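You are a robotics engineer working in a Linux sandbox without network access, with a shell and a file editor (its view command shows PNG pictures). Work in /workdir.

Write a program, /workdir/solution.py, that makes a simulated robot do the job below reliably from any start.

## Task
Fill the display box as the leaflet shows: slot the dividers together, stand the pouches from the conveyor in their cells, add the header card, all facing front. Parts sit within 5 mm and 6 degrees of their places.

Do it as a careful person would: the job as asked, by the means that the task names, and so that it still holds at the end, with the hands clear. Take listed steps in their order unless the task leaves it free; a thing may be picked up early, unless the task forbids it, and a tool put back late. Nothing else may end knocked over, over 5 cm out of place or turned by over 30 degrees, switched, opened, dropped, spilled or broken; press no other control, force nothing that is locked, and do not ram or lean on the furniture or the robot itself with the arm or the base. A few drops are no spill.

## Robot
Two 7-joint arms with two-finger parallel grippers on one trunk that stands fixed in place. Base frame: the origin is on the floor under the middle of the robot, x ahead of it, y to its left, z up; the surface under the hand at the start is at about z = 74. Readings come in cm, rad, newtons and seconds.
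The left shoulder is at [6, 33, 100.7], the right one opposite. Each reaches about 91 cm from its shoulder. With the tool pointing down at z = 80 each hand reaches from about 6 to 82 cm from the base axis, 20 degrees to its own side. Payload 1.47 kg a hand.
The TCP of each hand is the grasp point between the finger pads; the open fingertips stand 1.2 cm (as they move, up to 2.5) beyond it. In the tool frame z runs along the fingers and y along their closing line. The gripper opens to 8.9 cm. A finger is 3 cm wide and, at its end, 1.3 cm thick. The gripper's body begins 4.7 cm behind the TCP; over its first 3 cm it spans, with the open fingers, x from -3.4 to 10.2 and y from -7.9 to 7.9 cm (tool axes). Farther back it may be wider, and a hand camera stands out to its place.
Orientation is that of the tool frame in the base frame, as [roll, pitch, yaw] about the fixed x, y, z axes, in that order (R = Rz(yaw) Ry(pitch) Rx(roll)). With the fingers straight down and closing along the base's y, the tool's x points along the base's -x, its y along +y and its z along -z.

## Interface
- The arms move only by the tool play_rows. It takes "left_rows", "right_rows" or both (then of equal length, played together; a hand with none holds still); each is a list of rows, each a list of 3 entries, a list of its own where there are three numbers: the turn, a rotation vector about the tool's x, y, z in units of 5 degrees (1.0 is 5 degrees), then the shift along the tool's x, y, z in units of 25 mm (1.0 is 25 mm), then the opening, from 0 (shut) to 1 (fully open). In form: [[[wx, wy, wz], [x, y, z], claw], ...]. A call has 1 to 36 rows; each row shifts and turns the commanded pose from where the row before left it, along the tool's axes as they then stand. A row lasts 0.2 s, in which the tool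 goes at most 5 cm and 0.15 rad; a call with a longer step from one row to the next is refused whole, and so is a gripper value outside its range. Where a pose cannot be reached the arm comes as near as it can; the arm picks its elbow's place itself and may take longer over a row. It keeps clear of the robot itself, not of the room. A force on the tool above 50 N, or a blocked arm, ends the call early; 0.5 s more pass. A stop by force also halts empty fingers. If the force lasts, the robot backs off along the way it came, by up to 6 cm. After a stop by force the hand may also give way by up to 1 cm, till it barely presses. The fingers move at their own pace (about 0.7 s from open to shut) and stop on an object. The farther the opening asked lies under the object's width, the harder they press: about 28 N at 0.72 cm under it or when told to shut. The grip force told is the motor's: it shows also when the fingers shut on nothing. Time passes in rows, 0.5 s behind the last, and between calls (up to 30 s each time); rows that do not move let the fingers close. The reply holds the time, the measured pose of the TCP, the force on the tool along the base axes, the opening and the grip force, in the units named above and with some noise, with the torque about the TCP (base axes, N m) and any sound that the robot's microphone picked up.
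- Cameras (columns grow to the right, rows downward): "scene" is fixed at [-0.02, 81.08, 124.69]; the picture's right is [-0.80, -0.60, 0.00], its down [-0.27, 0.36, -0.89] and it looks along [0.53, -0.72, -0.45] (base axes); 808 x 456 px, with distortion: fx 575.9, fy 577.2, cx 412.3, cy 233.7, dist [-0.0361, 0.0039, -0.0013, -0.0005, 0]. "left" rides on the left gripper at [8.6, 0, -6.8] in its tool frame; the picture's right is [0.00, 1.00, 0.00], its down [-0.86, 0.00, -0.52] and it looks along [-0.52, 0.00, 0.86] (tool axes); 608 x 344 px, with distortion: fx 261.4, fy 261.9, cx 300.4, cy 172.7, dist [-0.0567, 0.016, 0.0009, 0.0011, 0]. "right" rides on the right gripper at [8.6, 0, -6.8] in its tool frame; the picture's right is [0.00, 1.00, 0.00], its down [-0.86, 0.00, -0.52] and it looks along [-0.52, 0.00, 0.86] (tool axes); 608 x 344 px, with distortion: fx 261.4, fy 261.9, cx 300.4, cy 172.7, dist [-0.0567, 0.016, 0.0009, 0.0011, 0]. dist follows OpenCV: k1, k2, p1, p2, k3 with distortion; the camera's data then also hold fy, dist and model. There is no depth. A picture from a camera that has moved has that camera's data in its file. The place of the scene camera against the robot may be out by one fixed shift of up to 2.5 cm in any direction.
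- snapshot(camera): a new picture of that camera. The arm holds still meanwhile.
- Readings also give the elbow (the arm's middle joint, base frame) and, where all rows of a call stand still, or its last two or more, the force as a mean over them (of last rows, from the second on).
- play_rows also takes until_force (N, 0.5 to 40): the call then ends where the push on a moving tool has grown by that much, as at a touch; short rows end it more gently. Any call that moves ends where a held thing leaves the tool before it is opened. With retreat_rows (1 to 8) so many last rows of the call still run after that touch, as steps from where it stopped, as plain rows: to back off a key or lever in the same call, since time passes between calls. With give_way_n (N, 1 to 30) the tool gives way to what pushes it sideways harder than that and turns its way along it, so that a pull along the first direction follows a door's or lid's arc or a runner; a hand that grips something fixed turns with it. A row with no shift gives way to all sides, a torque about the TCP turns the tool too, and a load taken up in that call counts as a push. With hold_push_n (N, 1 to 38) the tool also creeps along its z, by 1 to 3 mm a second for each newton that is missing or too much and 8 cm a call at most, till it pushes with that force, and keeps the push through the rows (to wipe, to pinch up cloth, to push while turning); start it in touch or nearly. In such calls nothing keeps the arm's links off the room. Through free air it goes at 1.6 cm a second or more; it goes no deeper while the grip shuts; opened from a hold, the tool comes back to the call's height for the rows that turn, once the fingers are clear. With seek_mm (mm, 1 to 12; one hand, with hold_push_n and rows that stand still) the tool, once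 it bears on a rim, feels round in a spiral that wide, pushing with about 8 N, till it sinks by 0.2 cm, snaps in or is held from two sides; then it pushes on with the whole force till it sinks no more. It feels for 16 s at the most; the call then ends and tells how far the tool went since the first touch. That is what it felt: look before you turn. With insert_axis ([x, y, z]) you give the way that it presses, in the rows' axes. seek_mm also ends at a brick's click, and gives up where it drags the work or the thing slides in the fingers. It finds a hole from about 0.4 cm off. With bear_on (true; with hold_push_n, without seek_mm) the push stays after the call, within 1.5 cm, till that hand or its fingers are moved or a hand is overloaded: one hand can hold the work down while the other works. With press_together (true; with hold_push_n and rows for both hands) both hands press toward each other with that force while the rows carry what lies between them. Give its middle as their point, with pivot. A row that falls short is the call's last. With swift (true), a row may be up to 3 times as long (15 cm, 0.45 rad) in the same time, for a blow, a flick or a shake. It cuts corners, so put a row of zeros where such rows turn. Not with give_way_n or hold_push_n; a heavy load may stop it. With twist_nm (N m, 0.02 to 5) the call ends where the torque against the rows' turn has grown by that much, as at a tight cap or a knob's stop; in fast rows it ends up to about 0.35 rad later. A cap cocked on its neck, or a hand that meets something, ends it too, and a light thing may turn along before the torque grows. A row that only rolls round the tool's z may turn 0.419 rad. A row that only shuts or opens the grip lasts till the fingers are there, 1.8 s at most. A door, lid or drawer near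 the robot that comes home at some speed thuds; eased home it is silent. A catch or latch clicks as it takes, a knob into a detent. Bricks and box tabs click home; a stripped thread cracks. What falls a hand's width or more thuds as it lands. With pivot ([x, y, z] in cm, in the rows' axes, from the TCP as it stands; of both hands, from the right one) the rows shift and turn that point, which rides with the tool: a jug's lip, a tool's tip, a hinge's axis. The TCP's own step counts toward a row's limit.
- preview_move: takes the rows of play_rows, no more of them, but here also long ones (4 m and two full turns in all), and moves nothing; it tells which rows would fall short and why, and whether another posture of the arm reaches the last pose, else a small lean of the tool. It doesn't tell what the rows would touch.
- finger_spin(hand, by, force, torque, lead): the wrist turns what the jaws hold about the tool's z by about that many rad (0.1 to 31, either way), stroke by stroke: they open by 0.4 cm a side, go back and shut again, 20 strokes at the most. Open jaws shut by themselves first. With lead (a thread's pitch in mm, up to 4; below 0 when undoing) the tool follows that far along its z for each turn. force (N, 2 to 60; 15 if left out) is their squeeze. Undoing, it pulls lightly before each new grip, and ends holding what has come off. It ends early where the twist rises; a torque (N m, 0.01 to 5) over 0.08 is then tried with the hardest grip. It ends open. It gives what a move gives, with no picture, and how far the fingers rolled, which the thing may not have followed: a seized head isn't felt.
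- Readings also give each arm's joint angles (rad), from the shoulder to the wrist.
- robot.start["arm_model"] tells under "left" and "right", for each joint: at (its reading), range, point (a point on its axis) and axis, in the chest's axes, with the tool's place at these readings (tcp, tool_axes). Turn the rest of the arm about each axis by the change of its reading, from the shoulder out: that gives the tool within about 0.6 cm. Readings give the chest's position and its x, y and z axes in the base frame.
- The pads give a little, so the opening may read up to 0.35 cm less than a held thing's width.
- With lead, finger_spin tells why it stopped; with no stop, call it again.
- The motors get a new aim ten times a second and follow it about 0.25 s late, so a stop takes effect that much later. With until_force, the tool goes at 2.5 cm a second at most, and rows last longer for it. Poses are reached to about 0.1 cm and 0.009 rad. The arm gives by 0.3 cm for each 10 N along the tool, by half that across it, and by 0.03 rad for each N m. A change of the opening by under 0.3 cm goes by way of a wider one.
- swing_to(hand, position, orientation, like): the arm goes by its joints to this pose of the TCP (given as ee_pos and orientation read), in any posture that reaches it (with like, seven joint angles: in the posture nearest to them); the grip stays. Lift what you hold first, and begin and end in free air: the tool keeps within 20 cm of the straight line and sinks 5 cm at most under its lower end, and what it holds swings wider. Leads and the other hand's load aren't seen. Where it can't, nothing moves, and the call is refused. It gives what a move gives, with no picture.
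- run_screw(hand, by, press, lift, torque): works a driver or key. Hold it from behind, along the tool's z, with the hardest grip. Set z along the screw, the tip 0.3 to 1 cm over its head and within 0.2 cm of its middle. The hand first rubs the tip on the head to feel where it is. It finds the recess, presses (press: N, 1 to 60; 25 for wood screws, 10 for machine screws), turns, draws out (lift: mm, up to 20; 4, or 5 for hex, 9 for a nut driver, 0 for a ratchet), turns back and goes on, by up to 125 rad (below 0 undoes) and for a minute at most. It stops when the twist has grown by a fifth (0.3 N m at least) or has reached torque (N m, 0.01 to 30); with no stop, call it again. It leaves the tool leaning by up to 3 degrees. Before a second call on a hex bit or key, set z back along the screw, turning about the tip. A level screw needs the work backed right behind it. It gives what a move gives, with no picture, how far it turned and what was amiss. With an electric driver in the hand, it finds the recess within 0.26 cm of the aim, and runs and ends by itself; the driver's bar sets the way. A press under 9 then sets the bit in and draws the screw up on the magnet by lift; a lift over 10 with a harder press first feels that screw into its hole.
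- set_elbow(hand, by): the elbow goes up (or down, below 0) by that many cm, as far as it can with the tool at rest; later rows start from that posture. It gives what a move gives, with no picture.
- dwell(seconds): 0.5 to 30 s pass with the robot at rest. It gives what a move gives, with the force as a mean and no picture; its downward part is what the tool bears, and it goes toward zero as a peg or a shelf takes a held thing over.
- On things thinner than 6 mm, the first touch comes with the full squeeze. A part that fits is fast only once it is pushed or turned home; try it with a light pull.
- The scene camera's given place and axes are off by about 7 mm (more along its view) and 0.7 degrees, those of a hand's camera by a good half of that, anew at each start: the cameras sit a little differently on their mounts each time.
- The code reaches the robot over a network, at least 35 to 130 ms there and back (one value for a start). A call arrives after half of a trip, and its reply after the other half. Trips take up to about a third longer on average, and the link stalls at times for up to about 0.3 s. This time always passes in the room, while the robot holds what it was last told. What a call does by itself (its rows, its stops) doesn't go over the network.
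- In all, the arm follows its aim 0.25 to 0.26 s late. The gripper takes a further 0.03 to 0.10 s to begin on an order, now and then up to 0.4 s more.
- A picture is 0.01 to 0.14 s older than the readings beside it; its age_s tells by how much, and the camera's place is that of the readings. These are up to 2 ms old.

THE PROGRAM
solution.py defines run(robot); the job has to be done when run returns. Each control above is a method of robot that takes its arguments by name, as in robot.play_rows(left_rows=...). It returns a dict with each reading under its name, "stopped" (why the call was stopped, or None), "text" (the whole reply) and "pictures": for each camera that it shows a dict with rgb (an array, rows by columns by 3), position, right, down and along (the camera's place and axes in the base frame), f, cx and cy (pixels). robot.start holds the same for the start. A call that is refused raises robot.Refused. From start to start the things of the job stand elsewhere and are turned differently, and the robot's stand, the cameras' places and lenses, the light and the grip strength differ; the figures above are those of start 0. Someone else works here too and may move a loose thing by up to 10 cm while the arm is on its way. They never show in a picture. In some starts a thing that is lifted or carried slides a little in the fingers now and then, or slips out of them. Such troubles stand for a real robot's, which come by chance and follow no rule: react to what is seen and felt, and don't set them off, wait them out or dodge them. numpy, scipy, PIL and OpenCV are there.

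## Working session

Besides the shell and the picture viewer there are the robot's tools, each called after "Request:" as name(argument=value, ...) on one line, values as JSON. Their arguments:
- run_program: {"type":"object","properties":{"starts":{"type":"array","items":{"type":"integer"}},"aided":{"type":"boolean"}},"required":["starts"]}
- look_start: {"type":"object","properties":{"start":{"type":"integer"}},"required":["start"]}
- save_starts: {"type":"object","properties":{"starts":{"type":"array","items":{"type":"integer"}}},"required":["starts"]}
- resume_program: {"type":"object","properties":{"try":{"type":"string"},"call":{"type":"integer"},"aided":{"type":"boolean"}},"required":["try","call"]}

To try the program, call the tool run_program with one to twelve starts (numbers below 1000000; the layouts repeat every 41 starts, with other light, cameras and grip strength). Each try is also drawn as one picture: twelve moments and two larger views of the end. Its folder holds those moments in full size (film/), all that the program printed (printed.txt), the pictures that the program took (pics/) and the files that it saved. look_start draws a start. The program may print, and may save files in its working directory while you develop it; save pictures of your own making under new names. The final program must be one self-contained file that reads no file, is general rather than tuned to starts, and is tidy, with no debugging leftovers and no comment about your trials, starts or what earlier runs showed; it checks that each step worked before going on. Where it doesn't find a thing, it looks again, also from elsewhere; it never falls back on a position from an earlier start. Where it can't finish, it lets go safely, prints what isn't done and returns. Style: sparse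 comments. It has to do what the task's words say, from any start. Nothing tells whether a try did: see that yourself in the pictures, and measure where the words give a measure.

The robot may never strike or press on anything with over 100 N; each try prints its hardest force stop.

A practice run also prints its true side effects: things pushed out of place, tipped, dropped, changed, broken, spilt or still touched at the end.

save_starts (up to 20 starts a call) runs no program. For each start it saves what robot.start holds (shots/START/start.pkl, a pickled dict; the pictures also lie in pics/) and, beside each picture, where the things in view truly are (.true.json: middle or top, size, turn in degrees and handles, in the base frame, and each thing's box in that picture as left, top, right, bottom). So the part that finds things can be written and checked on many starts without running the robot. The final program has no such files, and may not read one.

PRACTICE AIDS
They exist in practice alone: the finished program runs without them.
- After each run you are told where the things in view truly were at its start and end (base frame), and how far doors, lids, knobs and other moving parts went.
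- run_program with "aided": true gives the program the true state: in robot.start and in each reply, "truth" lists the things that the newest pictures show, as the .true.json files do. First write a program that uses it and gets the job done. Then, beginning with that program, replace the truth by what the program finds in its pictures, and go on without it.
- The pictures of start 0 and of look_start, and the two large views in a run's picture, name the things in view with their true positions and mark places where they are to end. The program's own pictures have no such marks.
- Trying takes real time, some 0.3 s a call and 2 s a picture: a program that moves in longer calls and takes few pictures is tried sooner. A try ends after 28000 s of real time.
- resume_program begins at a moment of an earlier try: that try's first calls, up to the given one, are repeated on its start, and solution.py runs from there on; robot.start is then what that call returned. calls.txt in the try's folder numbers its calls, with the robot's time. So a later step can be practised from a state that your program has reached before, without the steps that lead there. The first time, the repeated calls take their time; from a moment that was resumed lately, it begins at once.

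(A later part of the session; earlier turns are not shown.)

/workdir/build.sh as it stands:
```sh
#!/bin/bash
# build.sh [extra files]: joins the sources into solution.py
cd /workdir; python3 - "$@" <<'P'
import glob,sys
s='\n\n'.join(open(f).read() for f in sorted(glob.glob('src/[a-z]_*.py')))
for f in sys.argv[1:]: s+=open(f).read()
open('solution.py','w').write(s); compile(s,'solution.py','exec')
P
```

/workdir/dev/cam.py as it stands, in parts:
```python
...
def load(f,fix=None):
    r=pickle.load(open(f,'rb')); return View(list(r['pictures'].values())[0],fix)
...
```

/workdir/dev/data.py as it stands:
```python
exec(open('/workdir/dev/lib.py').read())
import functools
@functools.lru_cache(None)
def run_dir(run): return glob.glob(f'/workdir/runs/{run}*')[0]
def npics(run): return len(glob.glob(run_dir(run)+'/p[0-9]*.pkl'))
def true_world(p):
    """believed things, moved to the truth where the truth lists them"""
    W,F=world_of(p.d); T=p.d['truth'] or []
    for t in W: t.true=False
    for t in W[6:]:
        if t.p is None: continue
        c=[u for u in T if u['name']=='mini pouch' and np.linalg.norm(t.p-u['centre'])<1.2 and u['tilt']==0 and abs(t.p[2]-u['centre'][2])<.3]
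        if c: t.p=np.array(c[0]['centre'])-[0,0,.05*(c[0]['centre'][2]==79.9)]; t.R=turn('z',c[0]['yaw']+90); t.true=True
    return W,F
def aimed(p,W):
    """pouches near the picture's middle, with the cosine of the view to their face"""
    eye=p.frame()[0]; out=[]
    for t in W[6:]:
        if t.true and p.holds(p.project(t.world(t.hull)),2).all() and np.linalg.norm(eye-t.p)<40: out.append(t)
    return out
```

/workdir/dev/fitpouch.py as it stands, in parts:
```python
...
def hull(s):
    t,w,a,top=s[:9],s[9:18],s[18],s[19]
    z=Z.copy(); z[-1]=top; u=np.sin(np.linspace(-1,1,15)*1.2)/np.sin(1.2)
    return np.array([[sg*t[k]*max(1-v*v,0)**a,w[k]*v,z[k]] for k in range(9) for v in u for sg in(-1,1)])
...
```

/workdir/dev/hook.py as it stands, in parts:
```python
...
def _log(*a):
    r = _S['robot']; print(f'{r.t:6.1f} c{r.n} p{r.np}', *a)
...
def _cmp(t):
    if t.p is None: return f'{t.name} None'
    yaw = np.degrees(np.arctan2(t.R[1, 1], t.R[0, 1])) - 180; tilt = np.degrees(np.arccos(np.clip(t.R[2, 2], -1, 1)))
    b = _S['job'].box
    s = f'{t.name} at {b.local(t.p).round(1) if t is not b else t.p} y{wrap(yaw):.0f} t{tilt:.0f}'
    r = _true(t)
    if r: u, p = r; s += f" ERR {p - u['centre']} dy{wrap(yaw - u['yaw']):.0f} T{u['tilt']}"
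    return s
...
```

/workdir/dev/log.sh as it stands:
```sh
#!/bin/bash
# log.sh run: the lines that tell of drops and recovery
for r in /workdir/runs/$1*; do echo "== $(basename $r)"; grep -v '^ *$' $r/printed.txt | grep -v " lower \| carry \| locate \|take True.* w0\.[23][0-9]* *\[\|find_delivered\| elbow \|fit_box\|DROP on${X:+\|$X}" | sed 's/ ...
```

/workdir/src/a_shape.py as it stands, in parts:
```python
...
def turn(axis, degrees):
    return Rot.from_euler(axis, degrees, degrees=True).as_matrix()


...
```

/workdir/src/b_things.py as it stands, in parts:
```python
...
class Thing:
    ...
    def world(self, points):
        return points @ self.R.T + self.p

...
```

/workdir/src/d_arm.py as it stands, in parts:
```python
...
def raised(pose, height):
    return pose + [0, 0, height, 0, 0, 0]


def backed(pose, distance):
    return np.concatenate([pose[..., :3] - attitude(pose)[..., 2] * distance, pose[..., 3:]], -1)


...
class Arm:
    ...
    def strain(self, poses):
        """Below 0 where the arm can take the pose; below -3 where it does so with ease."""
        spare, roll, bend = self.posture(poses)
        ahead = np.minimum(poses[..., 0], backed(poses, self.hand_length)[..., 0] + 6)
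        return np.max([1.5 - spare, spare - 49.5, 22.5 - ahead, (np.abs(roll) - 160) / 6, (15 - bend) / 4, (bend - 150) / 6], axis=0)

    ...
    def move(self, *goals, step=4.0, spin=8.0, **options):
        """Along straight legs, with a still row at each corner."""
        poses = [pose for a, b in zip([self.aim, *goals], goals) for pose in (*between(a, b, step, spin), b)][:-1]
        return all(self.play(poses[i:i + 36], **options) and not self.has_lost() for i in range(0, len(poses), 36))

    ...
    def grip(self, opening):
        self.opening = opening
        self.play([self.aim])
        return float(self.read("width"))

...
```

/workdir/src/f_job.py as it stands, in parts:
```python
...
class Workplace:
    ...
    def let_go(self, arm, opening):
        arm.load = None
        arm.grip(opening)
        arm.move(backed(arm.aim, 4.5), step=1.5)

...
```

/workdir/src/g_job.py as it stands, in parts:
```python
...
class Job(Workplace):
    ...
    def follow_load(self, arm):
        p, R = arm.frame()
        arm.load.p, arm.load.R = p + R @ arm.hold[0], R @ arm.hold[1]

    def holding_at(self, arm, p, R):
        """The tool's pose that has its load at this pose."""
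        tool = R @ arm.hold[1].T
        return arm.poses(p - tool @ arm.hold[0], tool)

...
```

Request:
run_program(starts=[16,17,18,19,20,21,22,23], aided=true)

```text
start 16: the program ran to its end; ended at 260 s after 133 calls; force stops 0; side effects: none; picture: runs/018_start16/film.png
truly, at the start (base frame, cm): long divider strip middle [36.5, 25.5, 77.5], turned -90.0 degrees; short divider strip middle [39.0, -32.0, 77.6], turned -90.0 degrees; long divider strip middle [42.0, 25.5, 77.5], turned -90.0 degrees; short divider strip middle [45.0, -32.0, 77.6], turned -90.0 degrees; header card middle [47.9, 25.5, 83.8], turned -90.0 degrees; mini pouch middle [59.8, 34.8, 85.5], turned -104.0 degrees; mini pouch middle [60.3, 25.3, 85.5], turned -102.0 degrees; mini pouch middle [58.2, 15.2, 85.5], turned -92.0 degrees; mini pouch middle [60.6, 5.3, 85.5], turned -95.0 degrees; mini pouch middle [59.7, -4.7, 85.5], turned 10.0 degrees; mini pouch middle [59.7, -18.1, 85.5], turned -100.0 degrees; mini pouch middle [58.7, -28.2, 85.5], turned 5.0 degrees; mini pouch middle [60.6, -38.8, 85.5], turned -83.0 degrees; mini pouch middle [59.5, -56.3, 85.5], turned -85.0 degrees; display box middle [42.4, -5.0, 77.7], turned -90.0 degrees
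truly, at the end (base frame, cm): long divider strip middle [44.6, -4.9, 77.1], turned -90.0 degrees; short divider strip middle [42.3, -1.1, 77.2], turned 180.0 degrees; long divider strip middle [39.9, -4.9, 77.1], turned -90.0 degrees; short divider strip middle [41.6, -21.1, 74.9], turned 180.0 degrees; header card middle [48.1, 25.5, 83.8], turned -90.0 degrees; mini pouch middle [59.8, 34.8, 85.5], turned -104.0 degrees; mini pouch middle [60.3, 25.3, 85.5], turned -102.0 degrees; mini pouch middle [58.2, 15.2, 85.5], turned -92.0 degrees; mini pouch middle [60.6, 5.3, 85.5], turned -95.0 degrees; mini pouch middle [59.7, -4.7, 85.5], turned 10.0 degrees; mini pouch middle [59.7, -18.1, 85.5], turned -100.0 degrees; mini pouch middle [58.7, -28.2, 85.5], turned 5.0 degrees; mini pouch middle [60.6, -38.8, 85.5], turned -83.0 degrees; mini pouch middle [59.5, -56.3, 85.5], turned -85.0 degrees; display box middle [42.5, -5.0, 77.7], turned -90.0 degrees; display leaflet middle [82.1, -10.1, 96.3], turned -88.0 degrees

start 17: the program ran to its end; ended at 720 s after 376 calls; force stops 0; side effects: none; picture: runs/018_start17/film.png
truly, at the start (base frame, cm): long divider strip middle [41.5, 25.5, 77.5], turned -90.0 degrees; short divider strip middle [44.0, -32.0, 77.6], turned -90.0 degrees; long divider strip middle [47.0, 25.5, 77.5], turned -90.0 degrees; short divider strip middle [50.0, -32.0, 77.6], turned -90.0 degrees; header card middle [52.9, 25.5, 83.8], turned -90.0 degrees; mini pouch middle [65.0, 36.3, 85.5], turned 99.0 degrees; mini pouch middle [64.3, 25.5, 85.5], turned -94.0 degrees; mini pouch middle [66.6, 13.4, 85.5], turned 179.0 degrees; mini pouch middle [64.6, 4.7, 85.5], turned -95.0 degrees; mini pouch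 middle [65.0, -6.5, 85.5], turned -87.0 degrees; mini pouch middle [66.5, -15.3, 85.5], turned -64.0 degrees; mini pouch middle [65.8, -26.0, 85.5], turned -92.0 degrees; mini pouch middle [64.8, -35.1, 85.5], turned 102.0 degrees; mini pouch middle [66.0, -56.1, 85.5], turned 145.0 degrees; display box middle [47.4, -5.0, 77.7], turned -90.0 degrees
truly, at the end (base frame, cm): long divider strip middle [49.5, -5.1, 77.1], turned -90.0 degrees; short divider strip middle [47.1, -1.1, 77.1], turned -180.0 degrees; long divider strip middle [44.8, -5.1, 77.1], turned -90.0 degrees; short divider strip middle [47.2, -9.0, 77.1], turned -180.0 degrees; header card middle [54.4, -5.1, 83.4], turned -90.0 degrees; mini pouch middle [51.9, -4.9, 79.9], turned -90.0 degrees; mini pouch middle [51.8, 2.8, 79.9], turned -90.0 degrees; mini pouch middle [51.8, -12.9, 79.9], turned -90.0 degrees; mini pouch middle [47.1, -12.8, 79.9], turned -90.0 degrees; mini pouch middle [47.2, 2.9, 79.9], turned -90.0 degrees; mini pouch middle [47.2, -5.0, 79.9], turned -90.0 degrees; mini pouch middle [42.5, 2.8, 79.9], turned -90.0 degrees; mini pouch middle [42.4, -5.0, 79.9], turned -90.0 degrees; mini pouch middle [42.4, -12.9, 79.9], turned -90.0 degrees

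start 18: the program ran to its end; ended at 309 s after 160 calls; force stops 0; side effects: none; picture: runs/018_start18/film.png
truly, at the start (base frame, cm): long divider strip middle [46.5, 40.5, 77.5], turned -90.0 degrees; short divider strip middle [49.0, -17.0, 77.6], turned -90.0 degrees; long divider strip middle [52.0, 40.5, 77.5], turned -90.0 degrees; short divider strip middle [55.0, -17.0, 77.6], turned -90.0 degrees; header card middle [57.9, 40.5, 83.8], turned -90.0 degrees; mini pouch middle [69.6, 51.3, 85.5], turned -100.0 degrees; mini pouch middle [66.2, 42.0, 85.5], turned 14.0 degrees; mini pouch middle [70.0, 28.5, 85.5], turned -84.0 degrees; mini pouch middle [71.0, 20.2, 85.5], turned 152.0 degrees; mini pouch middle [70.0, 8.5, 85.5], turned -87.0 degrees; mini pouch middle [69.9, -0.8, 85.5], turned -98.0 degrees; mini pouch middle [72.0, -12.4, 85.5], turned -27.0 degrees; mini pouch middle [70.7, -21.1, 85.5], turned -83.0 degrees; mini pouch middle [70.5, -30.2, 85.5], turned -87.0 degrees; display box middle [52.4, 10.0, 77.7], turned -90.0 degrees
truly, at the end (base frame, cm): long divider strip middle [54.4, 10.0, 77.1], turned -90.0 degrees; short divider strip middle [52.1, 13.9, 77.1], turned 0.0 degrees; long divider strip middle [49.7, 9.9, 77.1], turned -90.0 degrees; short divider strip middle [49.7, -6.3, 74.8], turned 0.0 degrees; header card middle [57.9, 40.5, 83.8], turned -90.0 degrees; mini pouch middle [69.6, 51.3, 85.5], turned -100.0 degrees; mini pouch middle [66.2, 42.0, 85.5], turned 14.0 degrees; mini pouch middle [70.0, 28.5, 85.5], turned -84.0 degrees; mini pouch middle [71.0, 20.2, 85.5], turned 152.0 degrees; mini pouch middle [70.0, 8.5, 85.5], turned -87.0 degrees; mini pouch middle [69.9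, -0.8, 85.5], turned -98.0 degrees; mini pouch middle [72.0, -12.4, 85.5], turned -27.0 degrees; mini pouch middle [70.7, -21.1, 85.5], turned -83.0 degrees; mini pouch middle [70.5, -30.2, 85.5], turned -87.0 degrees; display box middle [52.5, 10.0, 77.7], turned -90.0 degrees

start 19: the program ran to its end; ended at 705 s after 376 calls; force stops 0; side effects: none; picture: runs/018_start19/film.png
truly, at the start (base frame, cm): long divider strip middle [41.5, 30.5, 77.5], turned -90.0 degrees; short divider strip middle [44.0, -27.0, 77.6], turned -90.0 degrees; long divider strip middle [47.0, 30.5, 77.5], turned -90.0 degrees; short divider strip middle [50.0, -27.0, 77.6], turned -90.0 degrees; header card middle [52.9, 30.5, 83.8], turned -90.0 degrees; mini pouch middle [66.4, 41.6, 85.5], turned -131.0 degrees; mini pouch middle [66.0, 29.4, 85.5], turned -90.0 degrees; mini pouch middle [65.7, 20.6, 85.5], turned -86.0 degrees; mini pouch middle [65.1, 8.6, 85.5], turned -90.0 degrees; mini pouch middle [64.7, -2.7, 85.5], turned -90.0 degrees; mini pouch middle [65.4, -13.2, 85.5], turned -98.0 degrees; mini pouch middle [66.6, -21.5, 85.5], turned 179.0 degrees; mini pouch middle [65.3, -31.9, 85.5], turned -89.0 degrees; mini pouch middle [65.1, -42.9, 85.5], turned 85.0 degrees; display box middle [47.4, 0.0, 77.7], turned -90.0 degrees
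truly, at the end (base frame, cm): long divider strip middle [49.4, 0.1, 77.1], turned -90.0 degrees; short divider strip middle [47.1, 4.0, 77.1], turned -180.0 degrees; long divider strip middle [44.7, 0.1, 77.1], turned -90.0 degrees; short divider strip middle [47.2, -3.9, 77.1], turned -180.0 degrees; header card middle [54.6, 0.0, 83.4], turned -90.0 degrees; mini pouch middle [51.9, -0.2, 79.9], turned -90.0 degrees; mini pouch middle [51.9, 7.8, 79.9], turned -90.0 degrees; mini pouch middle [51.8, -8.0, 79.9], turned -90.0 degrees; mini pouch middle [47.1, -7.9, 79.9], turned -90.0 degrees; mini pouch middle [47.1, 7.9, 79.9], turned -90.0 degrees; mini pouch middle [47.2, 0.0, 79.9], turned -90.0 degrees; mini pouch middle [42.5, 7.9, 79.9], turned -90.0 degrees; mini pouch middle [42.5, 0.0, 79.9], turned -90.0 degrees; mini pouch middle [42.5, -7.8, 79.9], turned -90.0 degrees

start 20: the program ran to its end; ended at 672 s after 367 calls; force stops 0; side effects: none; picture: runs/018_start20/film.png
truly, at the start (base frame, cm): long divider strip middle [36.5, 40.5, 77.5], turned -90.0 degrees; short divider strip middle [39.0, -17.0, 77.6], turned -90.0 degrees; long divider strip middle [42.0, 40.5, 77.5], turned -90.0 degrees; short divider strip middle [45.0, -17.0, 77.6], turned -90.0 degrees; header card middle [47.9, 40.5, 83.8], turned -90.0 degrees; mini pouch middle [60.6, 51.9, 85.5], turned -15.0 degrees; mini pouch middle [58.8, 41.4, 85.5], turned -149.0 degrees; mini pouch middle [60.0, 31.4, 85.5], turned 60.0 degrees; mini pouch middle [59.8, 18.2, 85.5], turned -95.0 degrees; mini pouch middle [59.3, 9.3, 85.5], turned -87.0 degrees; mini pouch middle [60.5, -1.5, 85.5], turned -96.0 degrees; mini pouch middle [60.6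, -11.6, 85.5], turned -86.0 degrees; mini pouch middle [60.7, -25.4, 85.5], turned -85.0 degrees; mini pouch middle [61.5, -36.1, 85.5], turned 92.0 degrees; display box middle [42.4, 10.0, 77.7], turned -90.0 degrees
truly, at the end (base frame, cm): long divider strip middle [44.6, 9.9, 77.1], turned -90.0 degrees; short divider strip middle [42.3, 13.9, 77.1], turned 0.0 degrees; long divider strip middle [39.9, 9.9, 77.1], turned -90.0 degrees; short divider strip middle [42.3, 6.0, 77.1], turned 0.0 degrees; header card middle [49.3, 9.9, 83.4], turned -90.0 degrees; mini pouch middle [46.9, 10.0, 79.9], turned -90.0 degrees; mini pouch middle [46.9, 17.8, 79.9], turned -90.0 degrees; mini pouch middle [46.9, 2.1, 79.9], turned -90.0 degrees; mini pouch middle [42.3, 2.0, 79.9], turned -90.0 degrees; mini pouch middle [42.2, 17.9, 79.9], turned -90.0 degrees; mini pouch middle [42.3, 10.0, 79.9], turned -90.0 degrees; mini pouch middle [37.6, 17.9, 79.9], turned -90.0 degrees; mini pouch middle [37.5, 10.0, 79.9], turned -90.0 degrees; mini pouch middle [37.5, 2.2, 79.9], turned -90.0 degrees; nut pouch middle [18.8, -92.5, 92.8], turned -87.0 degrees

start 21: the program ran to its end; ended at 729 s after 389 calls; force stops 0; side effects: none; picture: runs/018_start21/film.png
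truly, at the start (base frame, cm): long divider strip middle [46.5, 30.5, 77.5], turned -90.0 degrees; short divider strip middle [49.0, -27.0, 77.6], turned -90.0 degrees; long divider strip middle [52.0, 30.5, 77.5], turned -90.0 degrees; short divider strip middle [55.0, -27.0, 77.6], turned -90.0 degrees; header card middle [57.9, 30.5, 83.8], turned -90.0 degrees; mini pouch middle [71.3, 42.0, 85.5], turned 148.0 degrees; mini pouch middle [69.0, 29.8, 85.5], turned -89.0 degrees; mini pouch middle [70.4, 19.2, 85.5], turned -81.0 degrees; mini pouch middle [70.8, 8.8, 85.5], turned 77.0 degrees; mini pouch middle [69.8, -2.0, 85.5], turned -83.0 degrees; mini pouch middle [70.1, -12.0, 85.5], turned -101.0 degrees; mini pouch middle [69.7, -21.6, 85.5], turned -84.0 degrees; mini pouch middle [70.0, -31.5, 85.5], turned -83.0 degrees; mini pouch middle [70.4, -51.1, 85.5], turned -33.0 degrees; display box middle [52.4, 0.0, 77.7], turned -90.0 degrees
truly, at the end (base frame, cm): long divider strip middle [54.4, 0.0, 77.1], turned -90.0 degrees; short divider strip middle [52.1, 3.9, 77.1], turned -180.0 degrees; long divider strip middle [49.7, 0.0, 77.1], turned -90.0 degrees; short divider strip middle [52.1, -4.0, 77.1], turned -180.0 degrees; header card middle [59.5, -0.1, 83.4], turned -90.0 degrees; mini pouch middle [56.7, 0.0, 79.9], turned -90.0 degrees; mini pouch middle [56.8, 8.0, 79.9], turned -90.0 degrees; mini pouch middle [56.7, -7.9, 79.9], turned -90.0 degrees; mini pouch middle [52.0, -8.0, 79.9], turned -90.0 degrees; mini pouch middle [52.1, 7.7, 79.9], turned -89.0 degrees; mini pouch middle [52.0, 0.0, 79.9], turned -90.0 degrees; mini pouch middle [47.5, 7.7, 79.9], turned -90.0 degrees; mini pouch middle [47.3, -0.1, 79.9], turned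 -90.0 degrees; mini pouch middle [47.3, -8.0, 79.9], turned -90.0 degrees

start 22: the program ran to its end; ended at 668 s after 367 calls; force stops 0; side effects: none; picture: runs/018_start22/film.png
truly, at the start (base frame, cm): long divider strip middle [41.5, 45.5, 77.5], turned -90.0 degrees; short divider strip middle [44.0, -12.0, 77.6], turned -90.0 degrees; long divider strip middle [47.0, 45.5, 77.5], turned -90.0 degrees; short divider strip middle [50.0, -12.0, 77.6], turned -90.0 degrees; header card middle [52.9, 45.5, 83.8], turned -90.0 degrees; mini pouch middle [65.7, 54.8, 85.5], turned -75.0 degrees; mini pouch middle [66.0, 40.9, 85.5], turned -6.0 degrees; mini pouch middle [66.4, 32.0, 85.5], turned 115.0 degrees; mini pouch middle [64.7, 21.9, 85.5], turned 17.0 degrees; mini pouch middle [65.7, 12.3, 85.5], turned -85.0 degrees; mini pouch middle [66.9, 3.2, 85.5], turned -56.0 degrees; mini pouch middle [65.1, -6.9, 85.5], turned -79.0 degrees; mini pouch middle [65.2, -16.1, 85.5], turned -82.0 degrees; mini pouch middle [65.7, -26.1, 85.5], turned -89.0 degrees; display box middle [47.4, 15.0, 77.7], turned -90.0 degrees
truly, at the end (base frame, cm): long divider strip middle [49.4, 14.9, 77.1], turned -90.0 degrees; short divider strip middle [47.1, 18.9, 77.1], turned 180.0 degrees; long divider strip middle [44.7, 14.9, 77.1], turned -90.0 degrees; short divider strip middle [47.1, 11.0, 77.1], turned -180.0 degrees; header card middle [54.6, 15.0, 83.4], turned -90.0 degrees; mini pouch middle [51.8, 14.9, 79.9], turned -90.0 degrees; mini pouch middle [51.8, 22.8, 79.9], turned -90.0 degrees; mini pouch middle [51.9, 7.1, 79.9], turned -90.0 degrees; mini pouch middle [47.1, 7.0, 79.9], turned -90.0 degrees; mini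 pouch middle [47.0, 22.9, 79.9], turned -90.0 degrees; mini pouch middle [47.1, 15.0, 79.9], turned -90.0 degrees; mini pouch middle [42.4, 22.8, 79.9], turned -90.0 degrees; mini pouch middle [42.4, 14.9, 79.9], turned -90.0 degrees; mini pouch middle [42.6, 7.1, 79.9], turned -90.0 degrees; nut pouch middle [23.8, -87.5, 92.8], turned -87.0 degrees

start 23: the program ran to its end; ended at 676 s after 368 calls; force stops 0; side effects: none; picture: runs/018_start23/film.png
truly, at the start (base frame, cm): long divider strip middle [41.5, 30.5, 77.5], turned -90.0 degrees; short divider strip middle [44.0, -27.0, 77.6], turned -90.0 degrees; long divider strip middle [47.0, 30.5, 77.5], turned -90.0 degrees; short divider strip middle [50.0, -27.0, 77.6], turned -90.0 degrees; header card middle [52.9, 30.5, 83.8], turned -90.0 degrees; mini pouch middle [66.4, 39.8, 85.5], turned 163.0 degrees; mini pouch middle [65.2, 30.4, 85.5], turned -84.0 degrees; mini pouch middle [64.0, 18.7, 85.5], turned 56.0 degrees; mini pouch middle [65.0, 9.6, 85.5], turned -85.0 degrees; mini pouch middle [64.6, -3.6, 85.5], turned -17.0 degrees; mini pouch middle [65.1, -12.1, 85.5], turned -94.0 degrees; mini pouch middle [64.0, -22.4, 85.5], turned -90.0 degrees; mini pouch middle [65.1, -33.2, 85.5], turned -84.0 degrees; mini pouch middle [63.6, -46.2, 85.5], turned 147.0 degrees; display box middle [47.4, 0.0, 77.7], turned -90.0 degrees
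truly, at the end (base frame, cm): long divider strip middle [49.5, 0.0, 77.1], turned -90.0 degrees; short divider strip middle [47.2, 3.9, 77.1], turned -180.0 degrees; long divider strip middle [44.8, 0.0, 77.1], turned -90.0 degrees; short divider strip middle [47.3, -4.0, 77.1], turned -180.0 degrees; header card middle [54.7, -0.1, 83.4], turned -90.0 degrees; mini pouch middle [51.9, 0.0, 79.9], turned -90.0 degrees; mini pouch middle [51.9, 7.9, 79.9], turned -90.0 degrees; mini pouch middle [52.0, -8.0, 79.9], turned -90.0 degrees; mini pouch middle [47.2, -8.0, 79.9], turned -90.0 degrees; mini pouch middle [47.2, 7.9, 79.9], turned -90.0 degrees; mini pouch middle [47.3, -0.1, 79.9], turned -90.0 degrees; mini pouch middle [42.5, 7.8, 79.9], turned -90.0 degrees; mini pouch middle [42.5, 0.0, 79.9], turned -90.0 degrees; mini pouch middle [42.5, -7.9, 79.9], turned -90.0 degrees
```

```bash
cd /workdir && N=18 dev/log.sh 018
```

```text
== 018_start16
p31 has_lost SLIP short divider after 5.2 s, moved [-3.91 13.14 6.4 ]
p33 search 282 [-0.3 -16. 0.3] t98 | 282 [-0.3 -15.9 0.4] t81 TRUE ['[-0.5 -16.1 0.9] y180 T75']
p35 pin_down True short [-0.5 -16.1 0.8] y-180 t73 ERR [0.06 -0.04 -0.05] dy0 T75
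p35 relay_plan None
Stopped: a short divider can't be reached
p35 END cpu 65
== 018_start17
p94 END cpu 86
== 018_start18
p27 has_lost SLIP short divider after 4.1 s, moved [-1.72 6.48 3.34]
p29 search 116 [-2.9 -25.2 2.7] t4 | 116 [-2.9 -25.5 3.6] t7 TRUE ['[-3.1 -25.3 3.6] y-90 T0']
p31 pin_down True short [-3. -25.4 3.5] y-90 t1 ERR [0.03 -0.07 -0.05] dy-0 T0
p36 has_lost SLIP short divider after 6.2 s, moved [-3.05 22.58 6.53]
p38 search 245 [-2.2 -16.4 0.3] t87 | 245 [-2.3 -16.4 0.4] t82 TRUE ['[-2.4 -16.3 0.8] y0 T105']
p40 pin_down True short [-2.4 -16.3 0.9] y0 t105 ERR [0.03 -0.04 0.08] dy0 T105
p40 relay_plan None
Stopped: a short divider can't be reached
p40 END cpu 78
== 018_start19
p92 END cpu 91
== 018_start20
p92 END cpu 89
== 018_start21
p59 take True right [258. 35. 0.] red [18.7 8.9 11.5] y78 t0 ERR [-0.14 0.11 -0.1 ] dy1 T3 w0.42 
p65 take True right [79. -10. -0.] yellow [18.1 -12.1 11.5] y-101 t0 ERR [-0.08 -0.04 0. ] dy0 T0 w0.17 
p96 END cpu 85
== 018_start22
p92 END cpu 91
== 018_start23
p92 END cpu 95
```

```bash
cd /workdir && ls runs/018_start16 | head -8; python3 -c "
import cv2,numpy as np
a=[cv2.imread(f'runs/018_start16/p{n:03d}.png') for n in (34,35)]+[cv2.imread(f'runs/018_start18/p{n:03d}.png') for n in (39,40)]
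cv2.imwrite('dev/v.png',np.vstack([np.hstack(a[:2]),np.hstack(a[2:])]))"; cat dev/replan.py; cat dev/mock.py
```

```text
calls.txt
film
film.png
p001.pkl
p001.png
p002.pkl
p002.png
p003.pkl
# replan.py run pic index [x y z yaw tiltaxis...]: plans from the believed state saved with a picture
s=open('/workdir/dev/data.py').read(); exec(s)
class R_:
    start=pickle.load(open(f"/workdir/shots/{int(run_dir(sys.argv[1]).split('start')[1])%41}/start.pkl",'rb'))
def job_at(run,k):
    j=Job(R_); W,F=world_of(run_pic(run,17).d); j.box,j.fixtures,j.cards,j.pouches=W[0],F,W[1:6],W[6:]; j.unsurveyed=Blocks.spanning(); j.assign()
    for t,(n,p,R) in zip(W,run_pic(run,k).d['things']): t.p,t.R=p,R
    return j,W
def show_plan(j,t,r): print(r and (r.put.__name__,round(r.cost,1), r.arm.name, r.grasp.width, r.grasp.poses(r.arm, t.p, t.R)[3:].round(), r.grasp.poses(r.arm, *r.goal).round(), r.grasp.p))
if sys.argv[0].endswith('replan.py'):
    j,W=job_at(sys.argv[1],int(sys.argv[2])); t=W[int(sys.argv[3])]; print(t.name,j.box.local(t.p),t.R[:,2])
    for flip in (0,180):
        t.R=t.R@turn('y',flip); t0=time.time(); show_plan(j,t,j.direct_plan(t,0)); show_plan(j,t,j.relay_plan(t,0)); print([len(j.first_grasps(t,a,0)) for a in j.arms],time.time()-t0)
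# mock.py start [drop spec: name@n:x,y,z,yaw,tilt ...]   crude stand-in for the simulator
import os,sys,pickle,json,glob,copy
os.environ['OMP_NUM_THREADS']='1'; os.environ['OPENBLAS_NUM_THREADS']='1'
exec(open('/workdir/dev/lib.py').read())
os.makedirs('/tmp/mk%d'%os.getpid(),exist_ok=True); os.chdir('/tmp/mk%d'%os.getpid())
exec(open('/workdir/dev/hook.py').read())
RGB={'card':(150,115,85),'teal':(20,130,145),'yellow':(215,160,25),'red':(190,40,35),'grey':(150,150,152),'white':(225,225,225),'dark':(45,45,45)}
def box_quads(B,col,step=2.5):
    out=[]
    for c,h,A in zip(B.centre,B.half,B.axes):
        for k in range(3):
            i,j=(k+1)%3,(k+2)%3; ni,nj=(int(min(np.ceil(2*h[a]/step),12)) for a in (i,j))
            for s in (-1,1):
                for a in range(ni):
                    for b in range(nj):
                        q=np.zeros((4,3)); q[:,k]=s*h[k]; q[:,i]=(np.array([a,a+1,a+1,a])/ni*2-1)*h[i]; q[:,j]=(np.array([b,b,b+1,b+1])/nj*2-1)*h[j]
                        out.append((c+q@A.T,col(q.mean(0),k,s) if callable(col) else col,s*A[:,k]))
    return out
def mesh(t):
    if t.kind=='pouch':
        Q=[]; A=np.sin(np.linspace(-1,1,11)*np.pi/2); Z=[-5.5,-4,-3,-1.5,-.5,.5,1.5,2.5,3.4,4.25,5.5]
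        for s in (-1,1):
            for a,b in zip(A,A[1:]):
                for z,w in zip(Z,Z[1:]):
                    q=np.array([pouch_skin(s,a,z),pouch_skin(s,b,z),pouch_skin(s,b,w),pouch_skin(s,a,w)]); m=q.mean(0)
                    blank=m[2]>4.25 or (np.hypot(m[1]/1.7,(m[2]+.5)/1.45)<1 if s<0 else abs(m[1])<2.45 and -4<m[2]<3.4)
                    Q.append((q,'white' if blank else t.colours[0],s*unit(np.cross(q[1]-q[0],q[3]-q[0]))))
        Q+=[(np.array([pouch_skin(-1,a,-5.5),pouch_skin(-1,b,-5.5),pouch_skin(1,b,-5.5),pouch_skin(1,a,-5.5)]),t.colours[0],-UP) for a,b in zip(A,A[1:])]
    elif t.kind=='header card':
        Q=[q for q in box_quads(t.blocks,'card') if q[2][0]>-.5]
        for y,c in zip((8.2,0,-8.2),FLAVOURS):
            for z0,z1,col in((-9,-3.4,'white'),(-3.4,5.28,c),(5.28,9,'white')): Q+=[q for q in box_quads(Blocks.spanning((-.15,.15,y-4.1,y+4.1,z0,z1)),col) if q[2][0]<-.5]
    elif t.kind=='bench': Q=box_quads(Blocks(t.blocks.centre[2:],t.blocks.half[2:],t.blocks.axes[2:]),'grey',2)
    else: Q=box_quads(t.blocks,'card',1.6)
    return np.array([q[0] for q in Q]),np.array([RGB[q[1]] for q in Q],float),np.array([q[2] for q in Q])
class Mock:
    class Refused(Exception): pass
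    def __init__(s,n,drops):
        s.start=pickle.load(open(f'/workdir/shots/{n%41}/start.pkl','rb')); T=truth_at(n%41); s.t=0; s.drops=drops; s.grips={}
        b=[t for t in T if t['name']=='display box'][0]['centre']; O=np.array([b[0]-.4,b[1],74.]); s.O=O
        s.box=make_box(); s.box.p=O; s.bench=make_fixtures()[0]; s.bench.p=O; s.W=[]
        for k,p in [('long divider',(-5.5,30.5,3.55)),('long divider',(0,30.5,3.55)),('short divider',(-3,-27,3.55)),('short divider',(3,-27,3.55))]:
            t=make_divider(k); t.p=O+p; s.W.append(t)
        t=make_header(); t.p=O+(5.9,30.5,9.8); t.R=turn('y',2.5); s.W.append(t)
        P=[t for t in T if t['name']=='mini pouch']; assert len(P)==9,len(P)
        for u,f in zip(P,np.random.default_rng(n).permutation(FLAVOURS*3)):
            t=make_pouch(str(f)); t.p=np.array(u['centre']); t.R=turn('z',u['yaw']+90); s.W.append(t)
        for t in s.W+[s.box,s.bench]: t.mesh=mesh(t)
        s.arms={h:Arm(s,h) for h in ('left','right')}; s.st={h:dict(p=a.frame()[0],R=a.frame()[1],w=8.9,held=None,roll=a.roll()) for h,a in s.arms.items()}
        s.cam={h:(a.camera,a.frame()[1].T@np.array([s.start['pictures'][h][k] for k in('right','down','along')]).T) for h,a in s.arms.items()}
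        s.start=dict(s.start,pictures={h:s.snapshot(h)['pictures'][h] for h in s.arms})
    def truth(s): return [dict(name=_NAMES[t.kind],centre=(t.p+([.4,0,3.7] if t is s.box else 0)).round(2).tolist(),yaw=round(np.degrees(np.arctan2(t.R[1,1],t.R[0,1]))-180),tilt=round(np.degrees(np.arccos(min(t.R[2,2],1))))) for t in s.W+[s.box]]
    def snapshot(s,camera):
        st=s.st[camera]; A=st['R']@s.cam[camera][1]; shot=dict(s.start['pictures'][camera],position=st['p']+st['R']@s.cam[camera][0],right=A[:,0],down=A[:,1],along=A[:,2])
        pic=Picture(shot,np.zeros(6),None); im=np.full((344*2,608*2,3),170,np.uint8); eye=pic.frame()[0]
        M=[(t.world(t.mesh[0]),t.mesh[1],t.mesh[2]@t.R.T) for t in s.W+[s.box,s.bench]]
        o=s.st['left' if camera=='right' else 'right']; F=box_quads(Blocks.joined([finger_blocks(st['w']).placed(st['p'],st['R']),hand_blocks(o['w']).placed(o['p'],o['R'])]),'dark'); M.append((np.array([q[0] for q in F]),np.full((len(F),3),45.),np.array([q[2] for q in F])))
        Q,C,N=(np.concatenate(c) for c in zip(*M)); m=Q.mean(1); d=np.linalg.norm(m-eye,axis=1); ok=(((eye-m)*N).sum(1)>0)&(((Q-eye)@A[:,2]).min(1)>.45*d)
        U=np.round(((pic.project(Q)+.5)*2-.5)*16).astype(np.int32); C=C*(.8+.2*N[:,2:]+.08*N[:,:1])
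        for k in np.argsort(-d):
            if ok[k]: cv2.fillConvexPoly(im,U[k],C[k].tolist(),cv2.LINE_8,4)
        shot['rgb']=cv2.resize(im,(608,344),interpolation=cv2.INTER_AREA); return dict(pictures={camera:shot},text='',truth=s.truth())
    def reply(s,stopped=None):
        r=dict(stopped=stopped,text='',time=s.t,truth=s.truth())
        for h,st in s.st.items():
            a=s.arms[h]; r.update({h+'_ee_pos':st['p'].copy(),h+'_orientation':Rot.from_matrix(st['R']).as_euler('xyz'),h+'_width':st['w'],h+'_wrist_force':[0,0,0],h+'_elbow':[8,42*a.side,130],h+'_gripper_force':0,
                h+'_joint angles':[0]*6+[np.radians(st['roll'])*a.side]})
        return r
    def level(s,p):
        x,y,_=p-s.O; return 74+(BELT_TOP if 12.3<x<23.7 else FLOOR if abs(x)<8 and abs(y)<12 else .8 if abs(x)<7 and 21<abs(y)<37 else 0)
    def play_rows(s,until_force=None,**k):
        (h,rows),=k.items(); h=h[:-5]; st=s.st[h]; a=s.arms[h]; assert 1<=len(rows)<=36; s.t+=.5
        for w,v,c in rows:
            assert np.linalg.norm(w)*5<=8.6 and np.linalg.norm(v)*2.5<=5 and 0<=c<=1,(w,v,c)
            st['p']=st['p']+st['R']@np.array(v)*2.5; st['R']=st['R']@spun(np.array(w)*5); s.t+=.2; t=st['held']
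            P=a.poses(st['p'],st['R']); ro=a.posture(P)[1]; st['roll']+=wrap(ro-st['roll'])
            if abs(st['roll'])>168 or a.posture(P)[0]<0: print('!! UNREACHABLE',P,st['roll'],a.posture(P))
            if t and c*8.9>st['w']: st['held']=t=None
            o=s.st['left' if h=='right' else 'right']
            if not t:
                st['w']=c*8.9
                for u in s.W if c==0 else []:
                    pad=Blocks.spanning((-1.5,1.5,-.5,.5,-1,finger_tip(0)-.5)).placed(st['p'],st['R']); y=abs(u.R.T@st['R'][:,1])
                    if pad.gaps(u.solid())[0]<0 and y.max()>.97 and not (until_force or np.any(v) and np.abs(v).max()>.01):
                        st.update(held=u,rel=((u.p-st['p'])@st['R'],st['R'].T@u.R),w=(3.2 if u.kind=='pouch' and u.local(st['p']+2*st['R'][:,2])[2]<1 else .3) if y[0]>.9 else 6.6 if u.kind=='pouch' else 5.4,t0=s.t); s.grips[u.kind]=s.grips.get(u.kind,0)+1; break
            else:
                t.p,t.R=st['p']+st['R']@st['rel'][0],st['R']@st['rel'][1]; D=s.drops.get((t.kind.split()[0],s.grips[t.kind]))
                if D and s.t-st['t0']>3.5:
                    t.R=turn('z',D[3])@turn('y',D[4])@turn('x',D[5] if len(D)>5 else 0); t.p=s.O+[D[0],D[1],D[2]-(t.hull@t.R[2]).min()]; st.update(held=None,w=0); return s.reply('the held thing left the tool')
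                sink=s.level(t.p)-t.world(t.hull)[:,2].min()
                if until_force and sink>0: st['p'][2]+=sink; t.p[2]+=sink; return s.reply('force')
            others=[u for u in s.W+[s.box,s.bench] if u is not st['held']]; st['P']=P
            if Blocks.joined([hand_blocks(st['w']).placed(st['p'],st['R'])]).gaps(hand_blocks(o['w']).placed(o['p'],o['R'])).min()<0: print('!! HANDS')
            if not st['held'] and until_force and finger_blocks(st['w']).placed(st['p'],st['R']).gaps(Blocks.joined(u.solid() for u in others if c==0 or u is s.bench)).min()<0: return s.reply('force')
            for u in others:
                g=Blocks.joined([hand_blocks(st['w']).placed(st['p'],st['R'])]+([t.solid()] if t and not until_force else [])).gaps(u.solid()).min()
                if g<-.25 and not (u is s.bench and t): print('!! HIT',u.name,round(g,2),P.round(1),t and t.name)
        return s.reply()
    def set_elbow(s,**k): return s.reply()
    def dwell(s,seconds): s.t+=seconds; return s.reply()
drops={(a.split('@')[0],int(a.split('@')[1].split(':')[0])):list(map(float,a.split(':')[1].split(','))) for a in sys.argv[2:] if '@' in a}
R_=Mock(int(sys.argv[1]),drops)
if 'survey' not in sys.argv:
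    def _survey(j):
        j.box.p=R_.O.copy(); j.unsurveyed=Blocks.spanning(); left=list(R_.W)
        for f in j.fixtures: f.p=j.box.p
        for t in j.cards+j.pouches:
            u=[u for u in left if u.name==t.name][0]; left.remove(u); t.p,t.R=u.p.copy(),u.R.copy()
    Workplace.survey=_survey
if os.environ.get('ONLY'):
    _assign=Job.assign; Job.assign=lambda j:[t for k,t in enumerate(_assign(j)) if str(k) in os.environ['ONLY'].split(',')]
_S['routes']='routes' in sys.argv; print(os.getcwd()); run(R_)
```

View /workdir/dev/v.png

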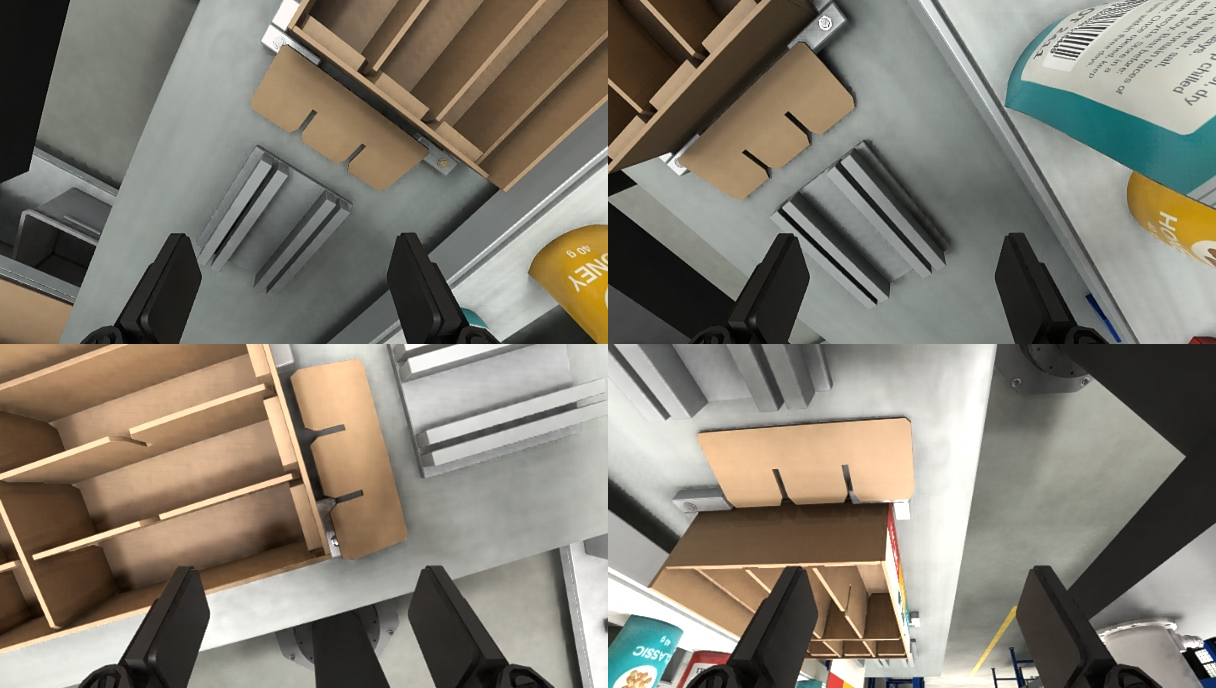

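```bash
cd /workdir && for r in runs/*; do if ! grep -q "DROP on" $r/printed.txt; then n=$(grep -c "take True" $r/printed.txt); s=$(grep -h SLIP $r/printed.txt | sed 's/.*SLIP //; s/ \[[0-9.]*s\]$//; s/  */ /g; s/after //; s/, moved//' | tr '\n' ';'); echo "$(basename $r) $n $s"; fi; done | awk '$2>0' | cut -c1-200; cat dev/data.py dev/lib.py
```

```text
010_start0 2 
011_start0 3 
013_start0 4 short divider 5.1 s [-4.34 13.02 6.41];
013_start4 8 red pouch 1.8 s [ 0.01 -0.01 5.16];
013_start6 8 
013_start7 16 long divider 1.6 s [-0.14 -0.05 3.46];teal pouch 3.8 s [-18.07 4.23 1.36];
015_start12 15 
015_start13 15 
015_start6 4 long divider 12.7 s [ 7.93 -30.5 2.57];short divider 4.6 s [-3.63 11. 5.13];
016_start0 8 teal pouch 1.5 s [-0.03 -0.04 1.54];
016_start6 7 
018_start16 4 short divider 5.2 s [-3.91 13.14 6.4 ];
018_start17 14 
018_start18 5 short divider 4.1 s [-1.72 6.48 3.34];short divider 6.2 s [-3.05 22.58 6.53];
018_start19 14 
018_start20 14 
018_start21 15 
018_start22 14 
018_start23 14 
exec(open('/workdir/dev/lib.py').read())
import functools
@functools.lru_cache(None)
def run_dir(run): return glob.glob(f'/workdir/runs/{run}*')[0]
def npics(run): return len(glob.glob(run_dir(run)+'/p[0-9]*.pkl'))
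def true_world(p):
    """believed things, moved to the truth where the truth lists them"""
    W,F=world_of(p.d); T=p.d['truth'] or []
    for t in W: t.true=False
    for t in W[6:]:
        if t.p is None: continue
        c=[u for u in T if u['name']=='mini pouch' and np.linalg.norm(t.p-u['centre'])<1.2 and u['tilt']==0 and abs(t.p[2]-u['centre'][2])<.3]
        if c: t.p=np.array(c[0]['centre'])-[0,0,.05*(c[0]['centre'][2]==79.9)]; t.R=turn('z',c[0]['yaw']+90); t.true=True
    return W,F
def aimed(p,W):
    """pouches near the picture's middle, with the cosine of the view to their face"""
    eye=p.frame()[0]; out=[]
    for t in W[6:]:
        if t.true and p.holds(p.project(t.world(t.hull)),2).all() and np.linalg.norm(eye-t.p)<40: out.append(t)
    return out
import os
os.environ['OMP_NUM_THREADS']='1'; os.environ['OPENBLAS_NUM_THREADS']='1'
import pickle,glob,json,time,sys
exec(''.join(open(f).read()+'\n\n' for f in sorted(glob.glob('/workdir/src/[a-z]_*.py'))))
np.set_printoptions(precision=2,suppress=True,linewidth=170)
def tool_of(shot):
    A=np.array([shot['right'],shot['down'],shot['along']]).T
    C=np.array([[0,1,0],[-.857,0,-.515],[-.515,0,.857]]).T
    R=A@C.T; return np.array(shot['position'])-R@[8.6,0,-6.8],R
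def pic_of(shot,mount,opening=8.9):
    p=Picture(shot,mount,finger_blocks(opening).placed(*tool_of(shot))); p.rgb=shot['rgb']; return p
def load_pic(f,mount,opening=8.9): return pic_of(list(pickle.load(open(f,'rb'))['pictures'].values())[0],mount,opening)
def truth_at(s):
    th={}
    for c in ['scene','left','right']:
        for t in json.load(open(f'/workdir/shots/{s}/pics/000_{c}.true.json'))['things']: th[(t['name'],tuple(t['centre']))]=t
    return list(th.values())
def yaw_of(R): return np.degrees(np.arctan2(R[1,0],R[0,0]))
def draw(pic,things,others=(),scale=2):
    im=cv2.resize(np.clip(pic.image[:,:,::-1],0,255).astype(np.uint8),None,fx=scale,fy=scale,interpolation=cv2.INTER_CUBIC)
    for t in things:
        if t.p is None: continue
        l,n,tg,f=edge_matches(t,pic,[o for o in others if o is not t and o.p is not None],2.5)
        for u,ok in zip(pic.project(t.world(l)),f): cv2.circle(im,tuple(((u+.5)*scale).astype(int).tolist()),1,(0,255,0) if ok else (255,0,255),-1)
    return im
def world_of(d):
    W=[make_box()]+[make_divider(k) for k in ("long divider","short divider") for _ in range(2)]+[make_header()]+[make_pouch(f) for f in FLAVOURS for _ in range(3)]
    for t,(n,p,R) in zip(W,d['things']): t.p,t.R=p,R
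    F=make_fixtures()
    for f in F: f.p,f.R=W[0].p,W[0].R
    return W,F
def run_pic(run,k,mount=None):
    run=glob.glob(f'/workdir/runs/{run}*')[0]; d=pickle.load(open(f'{run}/p{k:03d}.pkl','rb'))
    shot=dict(d['shot'],rgb=cv2.imread(f'{run}/p{k:03d}.png')[:,:,::-1].copy())
    p=Picture(shot,d['mount'] if mount is None else mount[d['hand']],Blocks.joined([finger_blocks(d['width']).placed(*d['frame']),Blocks(**d['other'])])); p.d=d
    return p
```

```bash
cd /workdir && grep -v '^ *$' runs/018_start16/printed.txt | sed -n '/c10[0-9] /,$p' | sed 's/doubt.*\] \[/[/' | cut -c1-170 | head -24; grep -n "" runs/018_start16/calls.txt | sed -n 112,120p | cut -c1-260; grep -v '^ *$' runs/018_start18/printed.txt | grep "take\|SLIP\|carry" | cut -c1-150
```

```text
 208.7 c105 p28 lower 0.04 F[0.  0.2 0.8] short divider at [0.1 3.9 3.1] y180 t0 ERR [-0.13 -0.    0.04] dy-0 T0 w0.3 [0.0s]
 216.2 c111 p28 lower -0.03 F[-0.5  0.   1. ]  [0.0s]
 224.6 c116 p30 locate short divider at [  2.9 -26.9   3.6] y-90 t1 ERR [ 0.08  0.02 -0.05] dy-0 T0 [1.0s]
 235.5 c120 p31 take True right [270.  -0.  -1.] short divider at [  2.9 -26.9   3.5] y-90 t1 ERR [ 0.14  0.02 -0.05] dy0 T1 w0.3  [0.4s]
 240.7 c122 p31 carry False short divider at [ -1.2 -13.7  10. ] y-180 t0 ERR [-0.62  2.31  9.06] dy0 T75 w0.01 [0.2s]
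 240.7 c122 p31 has_lost SLIP short divider after 5.2 s, moved [-3.91 13.14  6.4 ] [0.0s]
 251.3 c128 p33 search 282 [ -0.3 -16.    0.3] t98 | 282 [ -0.3 -15.9   0.4] t81 TRUE ['[ -0.5 -16.1   0.9] y180 T75'] [1.7s]
 256.9 c131 p34 elbow {'hand': 'right', 'by': 30} [6.7, -39.83, 129.41]
 260.0 c133 p35 pin_down True short divider at [ -0.5 -16.1   0.8] y-180 t73 ERR [ 0.06 -0.04 -0.05] dy0 T75 [1.6s]
 260.0 c133 p35 relay_plan None [1.6s]
Stopped: a short divider can't be reached
 260.0 c133 p35 END cpu 65
112:112 217.4 s play_rows
113:113 219.4 s play_rows
114:114 219.5 s snapshot
115:115 224.6 s play_rows
116:116 224.6 s snapshot
117:117 231.8 s play_rows
118:118 231.8 s snapshot
119:119 234.6 s play_rows
120:120 235.5 s play_rows
 102.6 c45 p19 take True left [90.  0. -0.] long divider at [-5.6 30.5  3.5] y-90 t0 ERR [ 0.03 -0.03 -0.05] dy0 T0 w0.31  [0.4s]
 109.4 c47 p19 carry True long divider at [ 2.4 -0.  10. ] y-90 t0 ERR [ 0.04 -0.06  0.02] dy0 T0 w0.31 [0.3s]
 145.1 c72 p23 take True left [270.   0.   0.] long divider at [-0.  30.5  3.5] y-90 t0 ERR [ 0.09 -0.05 -0.05] dy-0 T0 w0.28  [0.4s]
 150.2 c74 p23 carry True long divider at [-2.4  0.  10. ] y-90 t0 ERR [ 0.02 -0.08  0.05] dy-0 T0 w0.28 [0.2s]
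 188.3 c99 p27 take True left [90.  0.  0.] short divider at [ -3.1 -27.    3.5] y-90 t0 ERR [-0.02 -0.05 -0.05] dy-0 T0 w0.27  [0.3s]
 192.4 c101 p27 carry False short divider at [ -4.8 -20.5   6.9] y-30 t0 ERR [-1.85  4.75  3.27] dy60 T1 w0.0 [0.3s]
 192.4 c101 p27 has_lost SLIP short divider after 4.1 s, moved [-1.72  6.48  3.34] [0.0s]
 221.3 c115 p32 take True left [90.  0. -0.] short divider at [ -3.1 -25.4   3.5] y-90 t0 ERR [ 0.08 -0.07 -0.05] dy0 T0 w0.29  [0.3s]
 228.4 c117 p32 carry True short divider at [ 0.1  4.  10. ] y-0 t0 ERR [ 0.09  0.04 -0.09] dy-0 T0 w0.29 [0.2s]
 274.6 c143 p36 take True right [90. -0. -0.] short divider at [  2.9 -27.    3.5] y-90 t0 ERR [-0.04 -0.03 -0.05] dy0 T0 w0.29  [0.4s]
 280.8 c145 p36 carry False short divider at [-0.2 -4.4 10.1] y0 t0 ERR [-0.16 -8.37  6.97] dy0 T0 w0.01 [0.2s]
 280.8 c145 p36 has_lost SLIP short divider after 6.2 s, moved [-3.05 22.58  6.53] [0.0s]
```

```bash
cd /workdir && python3 - <<'P'
import pickle,numpy as np
T={}
for s in range(41):
    d=pickle.load(open(f'shots/{s}/start.pkl','rb')); T[s]=[round(v,1) for v in list(d['left_ee_pos'])+list(d['right_ee_pos'])]
open('dev/stage.py','w').write('''

# ---- practice only: put a part down somewhere awkward, as if it had slipped ----
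_STARTS = %r
_STAGE = {}
_G = dict(todo=None, order=None)
_assign = Job.assign
def _assign2(j):
    order = _assign(j); s = j.robot.start; here = np.r_[s['left_ee_pos'], s['right_ee_pos']]
    n = min(_STARTS, key=lambda k: np.abs(here - _STARTS[k]).sum()); plan = _STAGE[n]; _log('START', n)
    _G['todo'] = {id(order[k]): v for k, v in plan.items() if v}
    return [order[k] for k in plan]
Job.assign = _assign2
_carry = Job.carry
def _carry2(j, arm, goal):
    spec = _G['todo'].pop(id(arm.load), None); t = arm.load
    if spec is None: return _carry(j, arm, goal)
    x, y, foot, yaw, lean = spec; best = None
    for flip in (0, 180):
        R = j.box.R @ turn('z', yaw + flip) @ turn('y', lean * (-1 if flip else 1)); low = t.hull[np.argsort(t.hull @ R[2])[:2]].mean(0) * [0, 0, 1]
        p = j.box.world(np.array([x, y, foot])) - R @ low; pose = j.holding_at(arm, p, R); c = arm.strain(pose) + 3 * bool(flip) * (t.kind in ('pouch', 'header card'))
        if best is None or c < best[0]: best = c, pose
    r = _carry(j, arm, raised(best[1], 2)) and arm.move(best[1], step=1); j.follow_load(arm); _log('STAGED', r, spec)
    arm.load = None; arm.grip(3.5); arm.move(backed(arm.aim, 4.5), step=2); arm.grip(0); arm.load = t
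    return False
Job.carry = _carry2
_fit = Job.fit
def _fit2(j, t):
    try: _fit(j, t); _log('FITTED', _cmp(t))
    except Stuck as e:
        _log('STUCK', e, _cmp(t))
        for a in j.arms:
            if a.load: j.let_go(a, 8.9)
Job.fit = _fit2
''' % T)
P
cat > dev/cfg.py <<'E'
# order: 0,1 long; 2,3 short; 4.. pouches; 13 header.   (x, y of the foot, height of the foot, yaw, lean: top toward +x of that yaw)
_STAGE.update({
 0: {0: (-2, 16.5, .6, 90, 25), 1: None, 2: (0, -38, .6, 90, -25), 4: (18, 48, 6.8, 90, 50)},
 1: {0: (-6, -42, .6, 0, 25), 1: None, 2: (0, 16, .6, 90, 25), 4: (0, -40, 1.2, 90, -50)},
})
E
./build.sh dev/hook.py dev/stage.py dev/cfg.py
```

```text
(no output)
```

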